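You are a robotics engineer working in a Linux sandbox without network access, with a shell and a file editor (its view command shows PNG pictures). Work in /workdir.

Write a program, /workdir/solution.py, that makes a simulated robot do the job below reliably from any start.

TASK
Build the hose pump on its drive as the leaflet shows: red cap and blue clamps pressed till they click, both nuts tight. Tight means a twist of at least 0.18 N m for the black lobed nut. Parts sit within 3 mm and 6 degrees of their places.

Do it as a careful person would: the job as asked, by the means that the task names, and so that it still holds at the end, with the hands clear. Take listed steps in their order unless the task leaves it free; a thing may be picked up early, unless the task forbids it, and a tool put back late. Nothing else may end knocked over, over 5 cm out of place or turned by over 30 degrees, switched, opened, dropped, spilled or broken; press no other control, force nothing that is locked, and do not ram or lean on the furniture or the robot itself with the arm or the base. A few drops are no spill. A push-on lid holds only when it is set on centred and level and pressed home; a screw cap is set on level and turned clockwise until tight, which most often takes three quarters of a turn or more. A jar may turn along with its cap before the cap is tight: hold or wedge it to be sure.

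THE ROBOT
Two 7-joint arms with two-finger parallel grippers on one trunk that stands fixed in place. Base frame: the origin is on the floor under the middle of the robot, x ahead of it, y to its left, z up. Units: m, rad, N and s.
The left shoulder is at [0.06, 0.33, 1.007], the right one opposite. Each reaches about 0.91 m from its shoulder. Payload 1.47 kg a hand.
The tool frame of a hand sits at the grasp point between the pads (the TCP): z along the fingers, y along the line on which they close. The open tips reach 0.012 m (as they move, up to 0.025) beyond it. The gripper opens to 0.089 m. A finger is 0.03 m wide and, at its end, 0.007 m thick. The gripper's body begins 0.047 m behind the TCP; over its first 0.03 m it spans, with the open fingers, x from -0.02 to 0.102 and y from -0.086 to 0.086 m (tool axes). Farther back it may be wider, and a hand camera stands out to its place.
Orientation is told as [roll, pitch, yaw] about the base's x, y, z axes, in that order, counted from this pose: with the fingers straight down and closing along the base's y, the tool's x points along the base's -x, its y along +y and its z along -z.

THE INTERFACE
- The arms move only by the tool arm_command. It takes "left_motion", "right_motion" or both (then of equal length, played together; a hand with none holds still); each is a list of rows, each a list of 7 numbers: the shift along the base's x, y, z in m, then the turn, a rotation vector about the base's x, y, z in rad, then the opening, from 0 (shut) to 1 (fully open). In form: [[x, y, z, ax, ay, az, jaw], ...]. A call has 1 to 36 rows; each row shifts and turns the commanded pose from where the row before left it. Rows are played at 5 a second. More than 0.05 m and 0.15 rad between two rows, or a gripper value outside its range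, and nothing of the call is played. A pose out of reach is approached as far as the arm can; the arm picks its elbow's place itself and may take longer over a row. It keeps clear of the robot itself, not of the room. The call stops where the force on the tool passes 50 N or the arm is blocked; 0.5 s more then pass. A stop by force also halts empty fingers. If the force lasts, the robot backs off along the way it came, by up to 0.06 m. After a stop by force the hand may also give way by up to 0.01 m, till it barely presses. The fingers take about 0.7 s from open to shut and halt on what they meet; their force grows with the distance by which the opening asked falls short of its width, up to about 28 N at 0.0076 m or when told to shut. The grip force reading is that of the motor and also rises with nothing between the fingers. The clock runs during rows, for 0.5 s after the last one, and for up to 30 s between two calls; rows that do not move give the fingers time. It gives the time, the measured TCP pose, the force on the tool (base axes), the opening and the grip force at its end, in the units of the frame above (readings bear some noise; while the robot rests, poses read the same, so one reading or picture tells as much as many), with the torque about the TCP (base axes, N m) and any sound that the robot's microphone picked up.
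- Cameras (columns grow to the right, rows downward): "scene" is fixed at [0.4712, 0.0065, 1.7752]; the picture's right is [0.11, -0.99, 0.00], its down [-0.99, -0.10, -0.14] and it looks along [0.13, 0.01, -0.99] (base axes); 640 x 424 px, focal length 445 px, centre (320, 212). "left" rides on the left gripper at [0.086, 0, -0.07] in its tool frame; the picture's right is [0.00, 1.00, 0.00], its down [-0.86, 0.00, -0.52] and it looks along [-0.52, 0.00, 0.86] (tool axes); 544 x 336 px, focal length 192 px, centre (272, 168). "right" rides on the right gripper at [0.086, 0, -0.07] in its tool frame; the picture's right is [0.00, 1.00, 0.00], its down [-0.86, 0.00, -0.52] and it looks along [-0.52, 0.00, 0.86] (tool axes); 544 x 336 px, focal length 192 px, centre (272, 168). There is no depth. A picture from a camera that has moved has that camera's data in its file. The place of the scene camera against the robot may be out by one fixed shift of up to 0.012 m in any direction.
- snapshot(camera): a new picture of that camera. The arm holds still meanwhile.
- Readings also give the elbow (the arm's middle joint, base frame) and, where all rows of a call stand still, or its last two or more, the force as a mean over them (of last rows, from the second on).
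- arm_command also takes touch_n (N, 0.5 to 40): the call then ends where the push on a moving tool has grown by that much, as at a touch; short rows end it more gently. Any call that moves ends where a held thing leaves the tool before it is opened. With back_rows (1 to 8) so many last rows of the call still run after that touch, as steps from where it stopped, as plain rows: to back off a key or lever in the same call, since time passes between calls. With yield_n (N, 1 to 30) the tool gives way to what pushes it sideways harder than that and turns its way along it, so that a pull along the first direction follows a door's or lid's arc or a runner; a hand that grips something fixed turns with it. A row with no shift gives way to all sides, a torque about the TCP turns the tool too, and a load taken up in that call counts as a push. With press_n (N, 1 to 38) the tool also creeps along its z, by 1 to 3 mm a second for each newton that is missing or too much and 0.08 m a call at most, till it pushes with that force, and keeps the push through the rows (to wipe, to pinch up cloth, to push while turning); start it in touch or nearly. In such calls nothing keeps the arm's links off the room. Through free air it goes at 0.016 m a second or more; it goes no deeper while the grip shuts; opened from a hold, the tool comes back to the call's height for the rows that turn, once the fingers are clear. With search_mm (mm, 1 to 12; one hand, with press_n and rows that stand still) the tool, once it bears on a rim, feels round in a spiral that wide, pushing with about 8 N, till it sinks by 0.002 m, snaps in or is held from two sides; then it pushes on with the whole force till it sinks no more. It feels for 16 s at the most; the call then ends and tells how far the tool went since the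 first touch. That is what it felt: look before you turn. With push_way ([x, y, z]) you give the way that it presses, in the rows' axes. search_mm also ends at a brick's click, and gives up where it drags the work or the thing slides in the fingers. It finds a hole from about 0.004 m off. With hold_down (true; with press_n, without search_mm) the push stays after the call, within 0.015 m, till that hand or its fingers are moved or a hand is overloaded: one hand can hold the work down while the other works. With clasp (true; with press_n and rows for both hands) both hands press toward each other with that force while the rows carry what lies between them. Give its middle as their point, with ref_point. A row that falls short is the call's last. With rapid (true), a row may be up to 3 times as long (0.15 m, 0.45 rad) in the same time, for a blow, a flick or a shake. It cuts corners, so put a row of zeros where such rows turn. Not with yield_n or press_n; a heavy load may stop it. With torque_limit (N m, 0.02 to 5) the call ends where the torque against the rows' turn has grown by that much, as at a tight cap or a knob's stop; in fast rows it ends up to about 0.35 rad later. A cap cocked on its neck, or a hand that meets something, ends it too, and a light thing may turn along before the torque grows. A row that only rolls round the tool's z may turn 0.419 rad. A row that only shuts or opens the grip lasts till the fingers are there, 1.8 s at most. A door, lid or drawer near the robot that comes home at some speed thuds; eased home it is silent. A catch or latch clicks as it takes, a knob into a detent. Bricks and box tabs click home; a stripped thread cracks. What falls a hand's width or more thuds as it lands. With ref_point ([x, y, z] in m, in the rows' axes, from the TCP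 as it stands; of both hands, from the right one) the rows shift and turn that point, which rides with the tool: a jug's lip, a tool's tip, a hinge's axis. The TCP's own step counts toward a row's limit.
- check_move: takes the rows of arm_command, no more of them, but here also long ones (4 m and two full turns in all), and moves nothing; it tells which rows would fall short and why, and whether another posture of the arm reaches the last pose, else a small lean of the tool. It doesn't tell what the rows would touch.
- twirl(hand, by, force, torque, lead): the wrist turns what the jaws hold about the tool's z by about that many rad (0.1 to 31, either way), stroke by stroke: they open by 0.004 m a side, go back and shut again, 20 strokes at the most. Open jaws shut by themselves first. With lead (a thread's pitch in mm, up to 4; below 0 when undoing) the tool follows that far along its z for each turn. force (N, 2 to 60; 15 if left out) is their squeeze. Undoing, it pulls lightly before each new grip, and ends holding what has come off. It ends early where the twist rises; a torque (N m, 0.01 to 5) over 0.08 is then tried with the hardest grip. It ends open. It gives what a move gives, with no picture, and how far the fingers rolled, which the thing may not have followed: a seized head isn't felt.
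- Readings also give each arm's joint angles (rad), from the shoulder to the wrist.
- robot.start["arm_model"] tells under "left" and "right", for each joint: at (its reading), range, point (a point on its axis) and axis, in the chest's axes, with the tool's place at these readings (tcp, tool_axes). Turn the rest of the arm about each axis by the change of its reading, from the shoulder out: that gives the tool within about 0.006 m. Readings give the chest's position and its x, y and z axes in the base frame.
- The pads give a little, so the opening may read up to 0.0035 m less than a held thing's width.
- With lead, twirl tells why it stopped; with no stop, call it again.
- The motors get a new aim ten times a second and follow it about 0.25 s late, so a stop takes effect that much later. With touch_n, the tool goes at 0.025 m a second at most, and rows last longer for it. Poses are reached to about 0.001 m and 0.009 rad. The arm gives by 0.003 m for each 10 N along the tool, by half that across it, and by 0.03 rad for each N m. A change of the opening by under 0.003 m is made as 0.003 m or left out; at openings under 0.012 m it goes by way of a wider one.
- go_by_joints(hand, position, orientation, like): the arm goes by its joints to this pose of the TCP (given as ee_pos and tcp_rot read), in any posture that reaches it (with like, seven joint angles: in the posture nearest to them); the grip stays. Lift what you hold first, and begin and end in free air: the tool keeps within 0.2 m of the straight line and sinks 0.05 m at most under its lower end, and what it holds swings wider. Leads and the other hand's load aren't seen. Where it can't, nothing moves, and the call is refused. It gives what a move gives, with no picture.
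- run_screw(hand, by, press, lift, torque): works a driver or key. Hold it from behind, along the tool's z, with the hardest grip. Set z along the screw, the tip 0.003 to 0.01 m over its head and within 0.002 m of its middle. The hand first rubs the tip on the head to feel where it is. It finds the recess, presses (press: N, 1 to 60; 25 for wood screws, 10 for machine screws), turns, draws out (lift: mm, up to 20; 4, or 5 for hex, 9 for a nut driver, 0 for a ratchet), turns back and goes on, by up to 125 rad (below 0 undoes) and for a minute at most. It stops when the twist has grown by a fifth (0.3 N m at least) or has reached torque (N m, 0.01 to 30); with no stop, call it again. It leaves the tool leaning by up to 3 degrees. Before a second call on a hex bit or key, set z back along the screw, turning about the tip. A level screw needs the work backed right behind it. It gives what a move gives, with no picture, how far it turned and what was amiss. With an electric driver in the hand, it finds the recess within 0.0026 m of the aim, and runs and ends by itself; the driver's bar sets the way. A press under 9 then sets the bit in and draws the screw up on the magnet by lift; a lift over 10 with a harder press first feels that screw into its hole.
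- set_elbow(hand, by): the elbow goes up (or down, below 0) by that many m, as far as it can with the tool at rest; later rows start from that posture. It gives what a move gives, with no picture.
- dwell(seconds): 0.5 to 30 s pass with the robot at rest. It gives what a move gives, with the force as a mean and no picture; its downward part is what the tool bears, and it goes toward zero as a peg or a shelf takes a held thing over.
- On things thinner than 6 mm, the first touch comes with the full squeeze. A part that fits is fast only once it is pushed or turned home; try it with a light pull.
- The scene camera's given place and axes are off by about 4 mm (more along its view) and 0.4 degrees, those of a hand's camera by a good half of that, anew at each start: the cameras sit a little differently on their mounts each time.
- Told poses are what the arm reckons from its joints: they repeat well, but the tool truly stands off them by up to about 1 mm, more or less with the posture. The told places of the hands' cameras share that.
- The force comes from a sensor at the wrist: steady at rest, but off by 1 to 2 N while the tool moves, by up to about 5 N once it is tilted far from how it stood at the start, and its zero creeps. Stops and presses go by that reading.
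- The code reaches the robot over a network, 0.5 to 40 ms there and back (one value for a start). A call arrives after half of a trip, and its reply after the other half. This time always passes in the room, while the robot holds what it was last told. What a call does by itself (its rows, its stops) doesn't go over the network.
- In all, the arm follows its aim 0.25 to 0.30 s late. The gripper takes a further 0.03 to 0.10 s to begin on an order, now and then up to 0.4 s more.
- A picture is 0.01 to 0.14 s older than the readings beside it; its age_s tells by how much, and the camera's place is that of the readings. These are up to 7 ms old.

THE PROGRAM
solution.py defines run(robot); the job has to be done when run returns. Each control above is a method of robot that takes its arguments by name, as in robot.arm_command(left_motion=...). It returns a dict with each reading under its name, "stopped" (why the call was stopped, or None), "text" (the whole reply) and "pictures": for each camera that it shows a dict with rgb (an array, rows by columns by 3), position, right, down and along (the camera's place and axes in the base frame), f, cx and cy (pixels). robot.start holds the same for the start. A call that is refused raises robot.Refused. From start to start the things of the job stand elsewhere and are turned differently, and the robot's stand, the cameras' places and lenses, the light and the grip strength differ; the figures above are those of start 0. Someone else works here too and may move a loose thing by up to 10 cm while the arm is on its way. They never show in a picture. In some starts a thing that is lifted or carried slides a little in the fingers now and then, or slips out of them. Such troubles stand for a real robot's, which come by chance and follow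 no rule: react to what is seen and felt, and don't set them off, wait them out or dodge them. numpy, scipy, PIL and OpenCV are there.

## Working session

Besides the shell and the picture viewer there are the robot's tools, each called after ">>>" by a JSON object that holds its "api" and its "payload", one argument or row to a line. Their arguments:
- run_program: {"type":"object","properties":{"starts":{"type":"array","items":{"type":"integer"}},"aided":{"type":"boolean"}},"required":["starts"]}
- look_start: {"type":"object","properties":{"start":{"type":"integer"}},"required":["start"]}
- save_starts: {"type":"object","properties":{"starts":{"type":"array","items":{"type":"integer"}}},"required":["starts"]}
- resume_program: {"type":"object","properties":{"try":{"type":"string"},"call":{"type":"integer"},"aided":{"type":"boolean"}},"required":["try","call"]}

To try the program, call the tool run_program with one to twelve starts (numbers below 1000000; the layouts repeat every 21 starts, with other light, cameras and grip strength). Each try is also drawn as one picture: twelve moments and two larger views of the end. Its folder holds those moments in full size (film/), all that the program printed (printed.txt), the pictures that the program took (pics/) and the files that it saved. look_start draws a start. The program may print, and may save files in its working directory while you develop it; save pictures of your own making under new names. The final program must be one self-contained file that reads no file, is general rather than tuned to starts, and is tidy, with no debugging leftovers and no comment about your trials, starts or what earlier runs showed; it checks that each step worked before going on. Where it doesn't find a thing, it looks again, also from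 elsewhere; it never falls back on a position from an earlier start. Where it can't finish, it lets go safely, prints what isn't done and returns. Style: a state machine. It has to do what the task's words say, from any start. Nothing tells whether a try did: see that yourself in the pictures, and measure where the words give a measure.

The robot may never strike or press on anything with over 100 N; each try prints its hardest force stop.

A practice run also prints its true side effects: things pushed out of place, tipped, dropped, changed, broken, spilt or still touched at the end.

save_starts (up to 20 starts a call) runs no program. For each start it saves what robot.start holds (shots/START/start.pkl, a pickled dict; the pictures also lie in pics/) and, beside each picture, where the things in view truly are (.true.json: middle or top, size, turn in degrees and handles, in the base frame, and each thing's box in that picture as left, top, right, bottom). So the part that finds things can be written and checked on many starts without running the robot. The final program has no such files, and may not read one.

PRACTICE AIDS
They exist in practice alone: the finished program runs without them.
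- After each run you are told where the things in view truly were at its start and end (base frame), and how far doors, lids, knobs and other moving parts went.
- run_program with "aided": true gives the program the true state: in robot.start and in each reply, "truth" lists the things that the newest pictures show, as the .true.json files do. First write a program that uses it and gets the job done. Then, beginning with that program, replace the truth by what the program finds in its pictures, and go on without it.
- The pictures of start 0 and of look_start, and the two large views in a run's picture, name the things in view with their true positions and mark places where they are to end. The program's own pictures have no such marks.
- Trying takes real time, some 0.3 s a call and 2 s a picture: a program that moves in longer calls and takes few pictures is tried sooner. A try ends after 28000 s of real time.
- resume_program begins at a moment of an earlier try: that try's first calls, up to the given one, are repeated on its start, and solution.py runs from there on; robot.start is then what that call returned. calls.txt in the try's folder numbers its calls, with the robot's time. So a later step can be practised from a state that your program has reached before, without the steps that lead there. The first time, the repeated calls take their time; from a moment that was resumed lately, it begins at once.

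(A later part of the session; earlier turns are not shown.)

>>> {"api": "run_program", "payload": {
  "starts": [282,294,295,296,297,298,299,300,301,302,303,304]
}}

```text
start 282: the program ran to its end; ended at 1261 s after 494 calls; force stops 0; side effects: none; picture: runs/067_start282/film.png
truly, at the start (base frame, m): pump drive middle [0.672, 0.1, 0.796], turned 179.0 degrees; cream pump track middle [0.77, 0.325, 0.758], turned -68.0 degrees; black pump rotor middle [0.591, 0.26, 0.756], turned -153.0 degrees; orange roller middle [0.539, 0.056, 0.75], turned -117.0 degrees; orange roller middle [0.638, -0.08, 0.75], turned -74.0 degrees; orange roller middle [0.562, -0.165, 0.75], turned 41.0 degrees; orange roller middle [0.835, 0.202, 0.75], turned -131.0 degrees; silver rotor plate middle [0.647, 0.474, 0.749], turned 68.0 degrees; clear pump cover middle [0.742, -0.296, 0.754], turned -115.0 degrees; blue tube clamp middle [0.558, -0.219, 0.746], turned 73.0 degrees; black lobed nut middle [0.553, -0.105, 0.748], turned 167.0 degrees; blue tube clamp middle [0.66, 0.002, 0.746], turned 88.0 degrees; black lobed nut middle [0.636, -0.148, 0.748], turned -113.0 degrees; red rotor cap middle [0.742, -0.068, 0.747], turned -146.0 degrees
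truly, at the end (base frame, m): pump drive middle [0.645, 0.133, 0.796], turned 178.0 degrees; cream pump track middle [0.645, 0.121, 0.816], turned 177.0 degrees; black pump rotor middle [0.645, 0.129, 0.816], turned 87.0 degrees; clear pump cover middle [0.645, 0.121, 0.848], turned 178.0 degrees; blue tube clamp middle [0.677, 0.184, 0.815], turned 178.0 degrees; black lobed nut middle [0.582, 0.131, 0.848], turned 115.0 degrees; blue tube clamp middle [0.617, 0.186, 0.815], turned 177.0 degrees; black lobed nut middle [0.708, 0.127, 0.848], turned -20.0 degrees

start 294: the program ran to its end; ended at 1242 s after 503 calls; force stops 0; side effects: none; picture: runs/067_start294/film.png
truly, at the start (base frame, m): pump drive middle [0.697, 0.117, 0.796], turned -92.0 degrees; cream pump track middle [0.718, 0.319, 0.758], turned 80.0 degrees; black pump rotor middle [0.557, 0.184, 0.756], turned -24.0 degrees; orange roller middle [0.712, -0.026, 0.75], turned -21.0 degrees; orange roller middle [0.575, -0.103, 0.75], turned 171.0 degrees; orange roller middle [0.553, -0.339, 0.75], turned 89.0 degrees; orange roller middle [0.539, -0.017, 0.75], turned 14.0 degrees; silver rotor plate middle [0.566, 0.321, 0.749], turned -64.0 degrees; clear pump cover middle [0.822, -0.11, 0.754], turned 78.0 degrees; blue tube clamp middle [0.696, -0.239, 0.746], turned 123.0 degrees; black lobed nut middle [0.546, -0.198, 0.748], turned -66.0 degrees; blue tube clamp middle [0.564, 0.041, 0.746], turned 18.0 degrees; black lobed nut middle [0.569, 0.102, 0.748], turned 102.0 degrees; red rotor cap middle [0.621, -0.004, 0.747], turned -52.0 degrees
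truly, at the end (base frame, m): pump drive middle [0.676, 0.129, 0.796], turned -92.0 degrees; cream pump track middle [0.688, 0.129, 0.816], turned -92.0 degrees; clear pump cover middle [0.687, 0.129, 0.848], turned -92.0 degrees; blue tube clamp middle [0.625, 0.161, 0.815], turned 88.0 degrees; black lobed nut middle [0.682, 0.192, 0.848], turned -54.0 degrees; blue tube clamp middle [0.623, 0.101, 0.815], turned -92.0 degrees; black lobed nut middle [0.678, 0.066, 0.848], turned -119.0 degrees

start 295: the program ran to its end; ended at 1422 s after 564 calls; force stops 0; side effects: none; picture: runs/067_start295/film.png
truly, at the start (base frame, m): pump drive middle [0.658, 0.078, 0.796], turned -175.0 degrees; cream pump track middle [0.776, 0.299, 0.758], turned -89.0 degrees; black pump rotor middle [0.67, 0.261, 0.756], turned -1.0 degrees; orange roller middle [0.669, -0.055, 0.75], turned -55.0 degrees; orange roller middle [0.581, -0.311, 0.75], turned -151.0 degrees; orange roller middle [0.775, -0.199, 0.75], turned -82.0 degrees; orange roller middle [0.775, 0.068, 0.75], turned -148.0 degrees; silver rotor plate middle [0.759, 0.451, 0.749], turned -142.0 degrees; clear pump cover middle [0.847, -0.084, 0.754], turned -166.0 degrees; blue tube clamp middle [0.741, -0.315, 0.746], turned 127.0 degrees; black lobed nut middle [0.574, -0.238, 0.748], turned -21.0 degrees; blue tube clamp middle [0.726, -0.178, 0.746], turned 146.0 degrees; black lobed nut middle [0.668, -0.154, 0.748], turned 169.0 degrees; red rotor cap middle [0.737, -0.252, 0.747], turned 132.0 degrees
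truly, at the end (base frame, m): pump drive middle [0.625, 0.101, 0.796], turned -175.0 degrees; cream pump track middle [0.627, 0.09, 0.816], turned -175.0 degrees; clear pump cover middle [0.627, 0.089, 0.848], turned -175.0 degrees; blue tube clamp middle [0.651, 0.155, 0.815], turned 5.0 degrees; black lobed nut middle [0.563, 0.092, 0.848], turned -51.0 degrees; blue tube clamp middle [0.591, 0.15, 0.815], turned -176.0 degrees; black lobed nut middle [0.689, 0.102, 0.848], turned 116.0 degrees

start 296: the program ran to its end; ended at 1217 s after 484 calls; force stops 0; side effects: none; picture: runs/067_start296/film.png
truly, at the start (base frame, m): pump drive middle [0.697, 0.123, 0.796], turned 91.0 degrees; cream pump track middle [0.695, 0.363, 0.758], turned -179.0 degrees; black pump rotor middle [0.568, 0.487, 0.756], turned 13.0 degrees; orange roller middle [0.557, -0.056, 0.75], turned 61.0 degrees; orange roller middle [0.529, 0.156, 0.75], turned 150.0 degrees; orange roller middle [0.544, 0.091, 0.75], turned -93.0 degrees; orange roller middle [0.618, -0.03, 0.75], turned -164.0 degrees; silver rotor plate middle [0.534, 0.378, 0.749], turned 119.0 degrees; clear pump cover middle [0.868, -0.131, 0.754], turned -50.0 degrees; blue tube clamp middle [0.456, 0.066, 0.746], turned 22.0 degrees; black lobed nut middle [0.6, -0.203, 0.748], turned 59.0 degrees; blue tube clamp middle [0.5, -0.132, 0.746], turned -45.0 degrees; black lobed nut middle [0.478, -0.226, 0.748], turned 135.0 degrees; red rotor cap middle [0.585, 0.067, 0.747], turned 49.0 degrees
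truly, at the end (base frame, m): pump drive middle [0.649, 0.176, 0.796], turned 88.0 degrees; cream pump track middle [0.637, 0.177, 0.816], turned 88.0 degrees; black pump rotor middle [0.645, 0.176, 0.816], turned 0.0 degrees; clear pump cover middle [0.638, 0.177, 0.848], turned 88.0 degrees; blue tube clamp middle [0.702, 0.204, 0.815], turned -92.0 degrees; black lobed nut middle [0.643, 0.113, 0.848], turned 69.0 degrees; blue tube clamp middle [0.7, 0.144, 0.815], turned 88.0 degrees; black lobed nut middle [0.647, 0.239, 0.848], turned 159.0 degrees
Setback: no way is found to fetch the rotor.

start 297: the program ran to its end; ended at 1218 s after 482 calls; force stops 0; side effects: none; picture: runs/067_start297/film.png
truly, at the start (base frame, m): pump drive middle [0.595, 0.235, 0.796], turned -174.0 degrees; cream pump track middle [0.713, 0.519, 0.758], turned -82.0 degrees; black pump rotor middle [0.813, 0.121, 0.756], turned -40.0 degrees; orange roller middle [0.533, -0.25, 0.75], turned 105.0 degrees; orange roller middle [0.728, 0.314, 0.75], turned -29.0 degrees; orange roller middle [0.719, 0.006, 0.75], turned -35.0 degrees; orange roller middle [0.772, 0.277, 0.75], turned 146.0 degrees; silver rotor plate middle [0.546, 0.478, 0.749], turned -43.0 degrees; clear pump cover middle [0.78, -0.17, 0.754], turned -99.0 degrees; blue tube clamp middle [0.643, -0.11, 0.746], turned -108.0 degrees; black lobed nut middle [0.539, -0.002, 0.748], turned -136.0 degrees; blue tube clamp middle [0.615, 0.037, 0.746], turned -18.0 degrees; black lobed nut middle [0.608, -0.187, 0.748], turned -174.0 degrees; red rotor cap middle [0.716, 0.096, 0.747], turned 35.0 degrees
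truly, at the end (base frame, m): pump drive middle [0.595, 0.235, 0.796], turned -174.0 degrees; cream pump track middle [0.596, 0.223, 0.816], turned -174.0 degrees; black pump rotor middle [0.595, 0.231, 0.816], turned 4.0 degrees; clear pump cover middle [0.596, 0.224, 0.848], turned -174.0 degrees; blue tube clamp middle [0.619, 0.29, 0.815], turned 6.0 degrees; black lobed nut middle [0.532, 0.224, 0.848], turned 154.0 degrees; blue tube clamp middle [0.559, 0.283, 0.815], turned 6.0 degrees; black lobed nut middle [0.658, 0.237, 0.848], turned -64.0 degrees

start 298: the program ran to its end; ended at 1223 s after 476 calls; force stops 0; side effects: none; picture: runs/067_start298/film.png
truly, at the start (base frame, m): pump drive middle [0.711, 0.148, 0.796], turned -84.0 degrees; cream pump track middle [0.681, 0.36, 0.758], turned 93.0 degrees; black pump rotor middle [0.538, 0.084, 0.756], turned 16.0 degrees; orange roller middle [0.836, 0.265, 0.75], turned 175.0 degrees; orange roller middle [0.668, -0.334, 0.75], turned 3.0 degrees; orange roller middle [0.526, 0.202, 0.75], turned -15.0 degrees; orange roller middle [0.582, 0.001, 0.75], turned -85.0 degrees; silver rotor plate middle [0.562, 0.46, 0.749], turned -179.0 degrees; clear pump cover middle [0.77, -0.083, 0.754], turned 120.0 degrees; blue tube clamp middle [0.551, -0.141, 0.746], turned -85.0 degrees; black lobed nut middle [0.885, -0.094, 0.748], turned 156.0 degrees; blue tube clamp middle [0.581, -0.216, 0.746], turned -170.0 degrees; black lobed nut middle [0.609, -0.098, 0.748], turned 22.0 degrees; red rotor cap middle [0.709, 0.031, 0.747], turned -180.0 degrees
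truly, at the end (base frame, m): pump drive middle [0.681, 0.161, 0.796], turned -84.0 degrees; cream pump track middle [0.693, 0.162, 0.816], turned -83.0 degrees; clear pump cover middle [0.692, 0.162, 0.848], turned -84.0 degrees; blue tube clamp middle [0.633, 0.125, 0.815], turned 96.0 degrees; black lobed nut middle [0.678, 0.224, 0.848], turned -132.0 degrees; blue tube clamp middle [0.626, 0.185, 0.815], turned 96.0 degrees; black lobed nut middle [0.692, 0.099, 0.848], turned 43.0 degrees

start 299: the program ran to its end; ended at 1353 s after 507 calls; force stops 0; side effects: none; picture: runs/067_start299/film.png
truly, at the start (base frame, m): pump drive middle [0.674, 0.054, 0.796], turned -93.0 degrees; cream pump track middle [0.761, 0.4, 0.758], turned 53.0 degrees; black pump rotor middle [0.566, 0.209, 0.756], turned 88.0 degrees; orange roller middle [0.644, 0.229, 0.75], turned 92.0 degrees; orange roller middle [0.797, -0.3, 0.75], turned -47.0 degrees; orange roller middle [0.613, -0.098, 0.75], turned 157.0 degrees; orange roller middle [0.649, -0.182, 0.75], turned -61.0 degrees; silver rotor plate middle [0.508, 0.097, 0.749], turned -150.0 degrees; clear pump cover middle [0.811, -0.136, 0.754], turned -149.0 degrees; blue tube clamp middle [0.51, -0.221, 0.746], turned 45.0 degrees; black lobed nut middle [0.697, -0.343, 0.748], turned 26.0 degrees; blue tube clamp middle [0.57, -0.327, 0.746], turned 25.0 degrees; black lobed nut middle [0.567, -0.001, 0.748], turned 138.0 degrees; red rotor cap middle [0.681, -0.091, 0.747], turned 153.0 degrees
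truly, at the end (base frame, m): pump drive middle [0.649, 0.078, 0.796], turned -93.0 degrees; cream pump track middle [0.661, 0.077, 0.816], turned -93.0 degrees; orange roller middle [0.635, 0.099, 0.815], turned 10.0 degrees; clear pump cover middle [0.66, 0.077, 0.848], turned -93.0 degrees; blue tube clamp middle [0.596, 0.051, 0.815], turned -93.0 degrees; black lobed nut middle [0.657, 0.14, 0.848], turned 40.0 degrees; blue tube clamp middle [0.599, 0.111, 0.815], turned -93.0 degrees; black lobed nut middle [0.65, 0.015, 0.848], turned 175.0 degrees

start 300: the program ran to its end; ended at 1226 s after 508 calls; force stops 0; side effects: none; picture: runs/067_start300/film.png
truly, at the start (base frame, m): pump drive middle [0.766, 0.235, 0.796], turned -89.0 degrees; cream pump track middle [0.869, 0.464, 0.758], turned -20.0 degrees; black pump rotor middle [0.687, 0.39, 0.756], turned -25.0 degrees; orange roller middle [0.588, 0.104, 0.75], turned -98.0 degrees; orange roller middle [0.571, -0.032, 0.75], turned 55.0 degrees; orange roller middle [0.57, 0.208, 0.75], turned -4.0 degrees; orange roller middle [0.723, 0.058, 0.75], turned 34.0 degrees; silver rotor plate middle [0.581, 0.412, 0.749], turned -172.0 degrees; clear pump cover middle [0.674, -0.099, 0.754], turned -69.0 degrees; blue tube clamp middle [0.574, 0.259, 0.746], turned 180.0 degrees; black lobed nut middle [0.567, -0.154, 0.748], turned 104.0 degrees; blue tube clamp middle [0.784, 0.004, 0.746], turned 103.0 degrees; black lobed nut middle [0.637, 0.19, 0.748], turned 137.0 degrees; red rotor cap middle [0.715, 0.114, 0.747], turned -79.0 degrees
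truly, at the end (base frame, m): pump drive middle [0.71, 0.249, 0.796], turned -89.0 degrees; cream pump track middle [0.722, 0.25, 0.816], turned -89.0 degrees; clear pump cover middle [0.721, 0.249, 0.848], turned -89.0 degrees; blue tube clamp middle [0.658, 0.218, 0.815], turned -89.0 degrees; black lobed nut middle [0.712, 0.312, 0.848], turned 106.0 degrees; blue tube clamp middle [0.657, 0.278, 0.815], turned 91.0 degrees; black lobed nut middle [0.715, 0.186, 0.848], turned 128.0 degrees

start 301: the program ran to its end; ended at 1317 s after 527 calls; force stops 0; side effects: none; picture: runs/067_start301/film.png
truly, at the start (base frame, m): pump drive middle [0.717, 0.156, 0.796], turned -10.0 degrees; cream pump track middle [0.777, 0.403, 0.758], turned 47.0 degrees; black pump rotor middle [0.549, 0.124, 0.756], turned 31.0 degrees; orange roller middle [0.64, -0.303, 0.75], turned 174.0 degrees; orange roller middle [0.808, -0.021, 0.75], turned -171.0 degrees; orange roller middle [0.604, 0.005, 0.75], turned -140.0 degrees; orange roller middle [0.622, -0.047, 0.75], turned 158.0 degrees; silver rotor plate middle [0.623, 0.342, 0.749], turned -180.0 degrees; clear pump cover middle [0.711, -0.18, 0.754], turned -33.0 degrees; blue tube clamp middle [0.566, -0.255, 0.746], turned -15.0 degrees; black lobed nut middle [0.604, -0.375, 0.748], turned 34.0 degrees; blue tube clamp middle [0.729, -0.023, 0.746], turned -25.0 degrees; black lobed nut middle [0.82, -0.356, 0.748], turned -14.0 degrees; red rotor cap middle [0.539, 0.021, 0.747], turned 107.0 degrees
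truly, at the end (base frame, m): pump drive middle [0.649, 0.159, 0.796], turned -9.0 degrees; cream pump track middle [0.65, 0.17, 0.816], turned -9.0 degrees; black pump rotor middle [0.65, 0.163, 0.816], turned 81.0 degrees; orange roller middle [0.667, 0.139, 0.815], turned 174.0 degrees; silver rotor plate middle [0.65, 0.163, 0.834], turned 172.0 degrees; clear pump cover middle [0.651, 0.17, 0.848], turned -9.0 degrees; blue tube clamp middle [0.611, 0.112, 0.815], turned -9.0 degrees; black lobed nut middle [0.712, 0.153, 0.848], turned 14.0 degrees; blue tube clamp middle [0.67, 0.103, 0.815], turned -9.0 degrees; black lobed nut middle [0.587, 0.173, 0.848], turned 132.0 degrees

start 302: the program ran to its end; ended at 1209 s after 477 calls; force stops 0; side effects: none; picture: runs/067_start302/film.png
truly, at the start (base frame, m): pump drive middle [0.689, 0.232, 0.796], turned -173.0 degrees; cream pump track middle [0.693, 0.512, 0.758], turned -13.0 degrees; black pump rotor middle [0.485, 0.434, 0.756], turned 110.0 degrees; orange roller middle [0.496, -0.077, 0.75], turned -107.0 degrees; orange roller middle [0.584, -0.156, 0.75], turned -1.0 degrees; orange roller middle [0.555, 0.234, 0.75], turned 22.0 degrees; orange roller middle [0.569, 0.371, 0.75], turned 111.0 degrees; silver rotor plate middle [0.551, 0.554, 0.749], turned 87.0 degrees; clear pump cover middle [0.661, -0.021, 0.754], turned -138.0 degrees; blue tube clamp middle [0.48, 0.028, 0.746], turned 163.0 degrees; black lobed nut middle [0.529, -0.018, 0.748], turned -177.0 degrees; blue tube clamp middle [0.791, 0.077, 0.746], turned -12.0 degrees; black lobed nut middle [0.569, 0.119, 0.748], turned 19.0 degrees; red rotor cap middle [0.54, 0.277, 0.747], turned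 -34.0 degrees
truly, at the end (base frame, m): pump drive middle [0.657, 0.252, 0.796], turned -174.0 degrees; cream pump track middle [0.658, 0.24, 0.816], turned -174.0 degrees; black pump rotor middle [0.657, 0.248, 0.816], turned 97.0 degrees; clear pump cover middle [0.659, 0.24, 0.848], turned -174.0 degrees; blue tube clamp middle [0.622, 0.301, 0.815], turned -175.0 degrees; black lobed nut middle [0.72, 0.254, 0.848], turned -90.0 degrees; blue tube clamp middle [0.682, 0.306, 0.815], turned 6.0 degrees; black lobed nut middle [0.595, 0.242, 0.848], turned -95.0 degrees

start 303: the program ran to its end; ended at 1351 s after 531 calls; force stops 0; side effects: none; picture: runs/067_start303/film.png
truly, at the start (base frame, m): pump drive middle [0.672, 0.1, 0.796], turned 179.0 degrees; cream pump track middle [0.77, 0.325, 0.758], turned -68.0 degrees; black pump rotor middle [0.591, 0.26, 0.756], turned -153.0 degrees; orange roller middle [0.539, 0.056, 0.75], turned -117.0 degrees; orange roller middle [0.638, -0.08, 0.75], turned -74.0 degrees; orange roller middle [0.562, -0.165, 0.75], turned 41.0 degrees; orange roller middle [0.835, 0.202, 0.75], turned -131.0 degrees; silver rotor plate middle [0.647, 0.474, 0.749], turned 68.0 degrees; clear pump cover middle [0.742, -0.296, 0.754], turned -115.0 degrees; blue tube clamp middle [0.558, -0.219, 0.746], turned 73.0 degrees; black lobed nut middle [0.553, -0.105, 0.748], turned 167.0 degrees; blue tube clamp middle [0.66, 0.002, 0.746], turned 88.0 degrees; black lobed nut middle [0.636, -0.148, 0.748], turned -113.0 degrees; red rotor cap middle [0.742, -0.068, 0.747], turned -146.0 degrees
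truly, at the end (base frame, m): pump drive middle [0.647, 0.134, 0.796], turned 178.0 degrees; cream pump track middle [0.647, 0.122, 0.816], turned 178.0 degrees; black pump rotor middle [0.647, 0.13, 0.816], turned 87.0 degrees; clear pump cover middle [0.647, 0.122, 0.848], turned 178.0 degrees; blue tube clamp middle [0.679, 0.184, 0.815], turned 178.0 degrees; black lobed nut middle [0.584, 0.132, 0.848], turned 99.0 degrees; blue tube clamp middle [0.619, 0.187, 0.815], turned 178.0 degrees; black lobed nut middle [0.709, 0.127, 0.848], turned -28.0 degrees
Setback: the part slipped out of the fingers.

start 304: the program ran to its end; ended at 1202 s after 464 calls; force stops 0; side effects: none; picture: runs/067_start304/film.png
truly, at the start (base frame, m): pump drive middle [0.675, 0.185, 0.796], turned 12.0 degrees; cream pump track middle [0.696, 0.382, 0.758], turned 102.0 degrees; black pump rotor middle [0.569, 0.391, 0.756], turned -156.0 degrees; orange roller middle [0.51, -0.006, 0.75], turned -92.0 degrees; orange roller middle [0.455, 0.332, 0.75], turned 170.0 degrees; orange roller middle [0.439, 0.267, 0.75], turned -17.0 degrees; orange roller middle [0.644, -0.221, 0.75], turned -35.0 degrees; silver rotor plate middle [0.601, 0.624, 0.749], turned -47.0 degrees; clear pump cover middle [0.687, -0.035, 0.754], turned 110.0 degrees; blue tube clamp middle [0.54, 0.228, 0.746], turned 140.0 degrees; black lobed nut middle [0.477, -0.079, 0.748], turned 16.0 degrees; blue tube clamp middle [0.46, 0.093, 0.746], turned 91.0 degrees; black lobed nut middle [0.524, 0.135, 0.748], turned -121.0 degrees; red rotor cap middle [0.547, -0.073, 0.747], turned -83.0 degrees
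truly, at the end (base frame, m): pump drive middle [0.674, 0.186, 0.796], turned 12.0 degrees; cream pump track middle [0.672, 0.196, 0.816], turned 12.0 degrees; black pump rotor middle [0.674, 0.189, 0.816], turned -170.0 degrees; orange roller middle [0.697, 0.173, 0.815], turned -17.0 degrees; silver rotor plate middle [0.673, 0.19, 0.834], turned -80.0 degrees; clear pump cover middle [0.673, 0.197, 0.848], turned 12.0 degrees; blue tube clamp middle [0.656, 0.128, 0.815], turned 12.0 degrees; black lobed nut middle [0.612, 0.176, 0.848], turned -19.0 degrees; blue tube clamp middle [0.714, 0.141, 0.815], turned -168.0 degrees; black lobed nut middle [0.735, 0.202, 0.848], turned -172.0 degrees
```

```bash
cd /workdir && cmp solution.py tmp/final_066.py && echo same && python tmp/tidy.py; wc -l solution.py; python -m py_compile solution.py && echo compiles; ls runs | tail -15; ls runs/067_start303; grep -nE "open\(|pickle|truth|\.load\(|imwrite|\.save\(" solution.py | head
```

```text
same
2061 solution.py
compiles
066_start205
066_start207
066_start210
067_start282
067_start294
067_start295
067_start296
067_start297
067_start298
067_start299
067_start300
067_start301
067_start302
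067_start303
067_start304
calls.txt
film
film.png
pics
printed.txt
solution.py
```

```bash
cd /workdir && for d in runs/067_start*; do echo "== $d"; tail -n 4 $d/printed.txt; done
```

```text
== runs/067_start282
== runs/067_start294
== runs/067_start295
== runs/067_start296
Setback: no way is found to fetch the rotor.
== runs/067_start297
== runs/067_start298
== runs/067_start299
== runs/067_start300
== runs/067_start301
== runs/067_start302
== runs/067_start303
Setback: the part slipped out of the fingers.
== runs/067_start304
```

View /workdir/runs/067_start303/film.png

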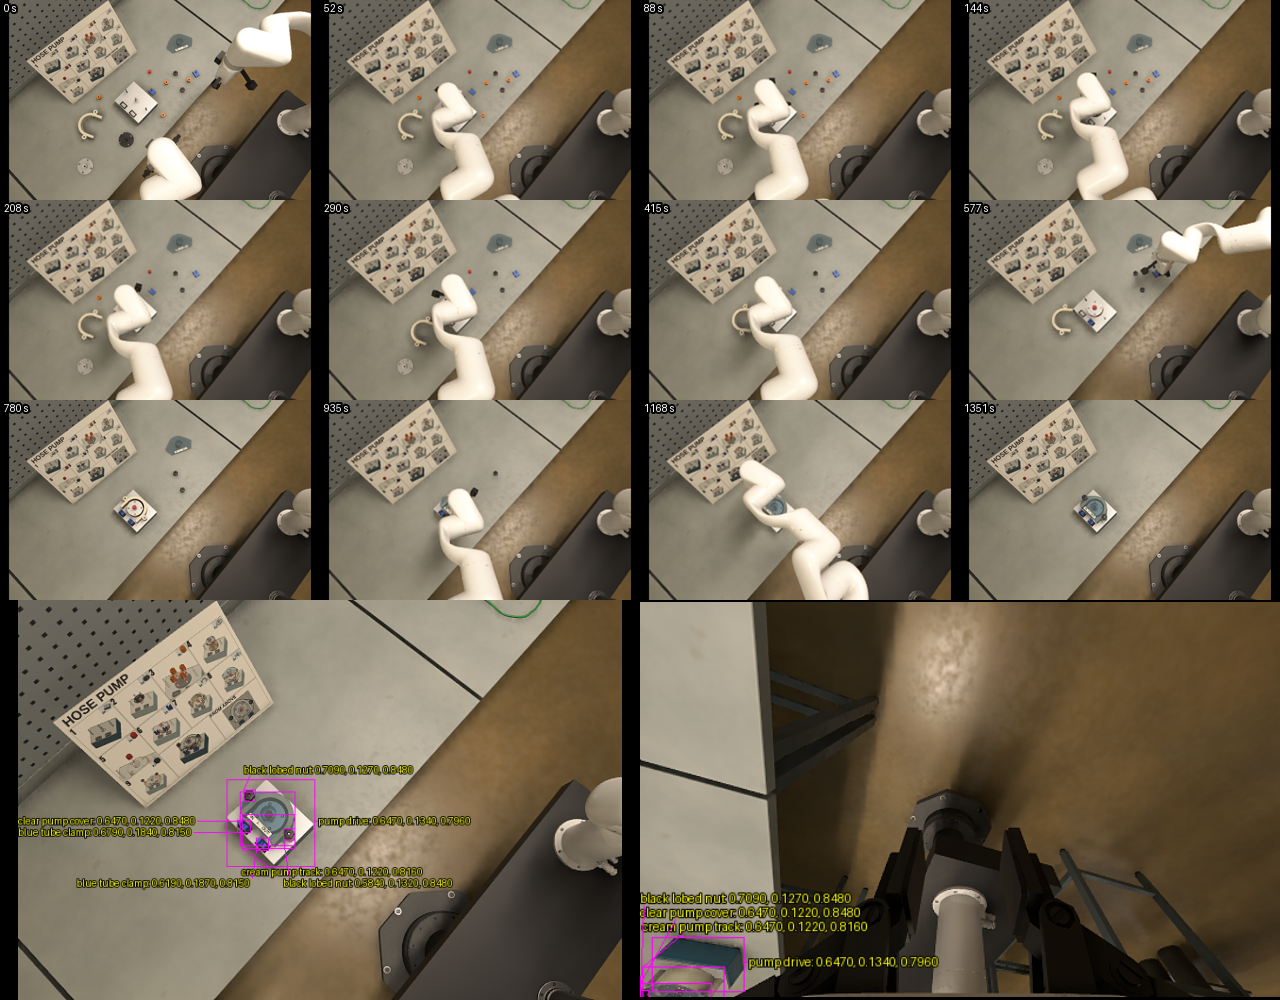

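```bash
cd /workdir && for d in runs/067_start*; do cmp -s $d/solution.py solution.py && echo "$d same program" || echo "$d DIFFERENT"; done; grep -niE "slip|left the tool|thud|drop" runs/067_start303/calls.txt | head; grep -lci thud runs/067_start*/calls.txt
```

```text
runs/067_start282 same program
runs/067_start294 same program
runs/067_start295 same program
runs/067_start296 same program
runs/067_start297 same program
runs/067_start298 same program
runs/067_start299 same program
runs/067_start300 same program
runs/067_start301 same program
runs/067_start302 same program
runs/067_start303 same program
runs/067_start304 same program
```

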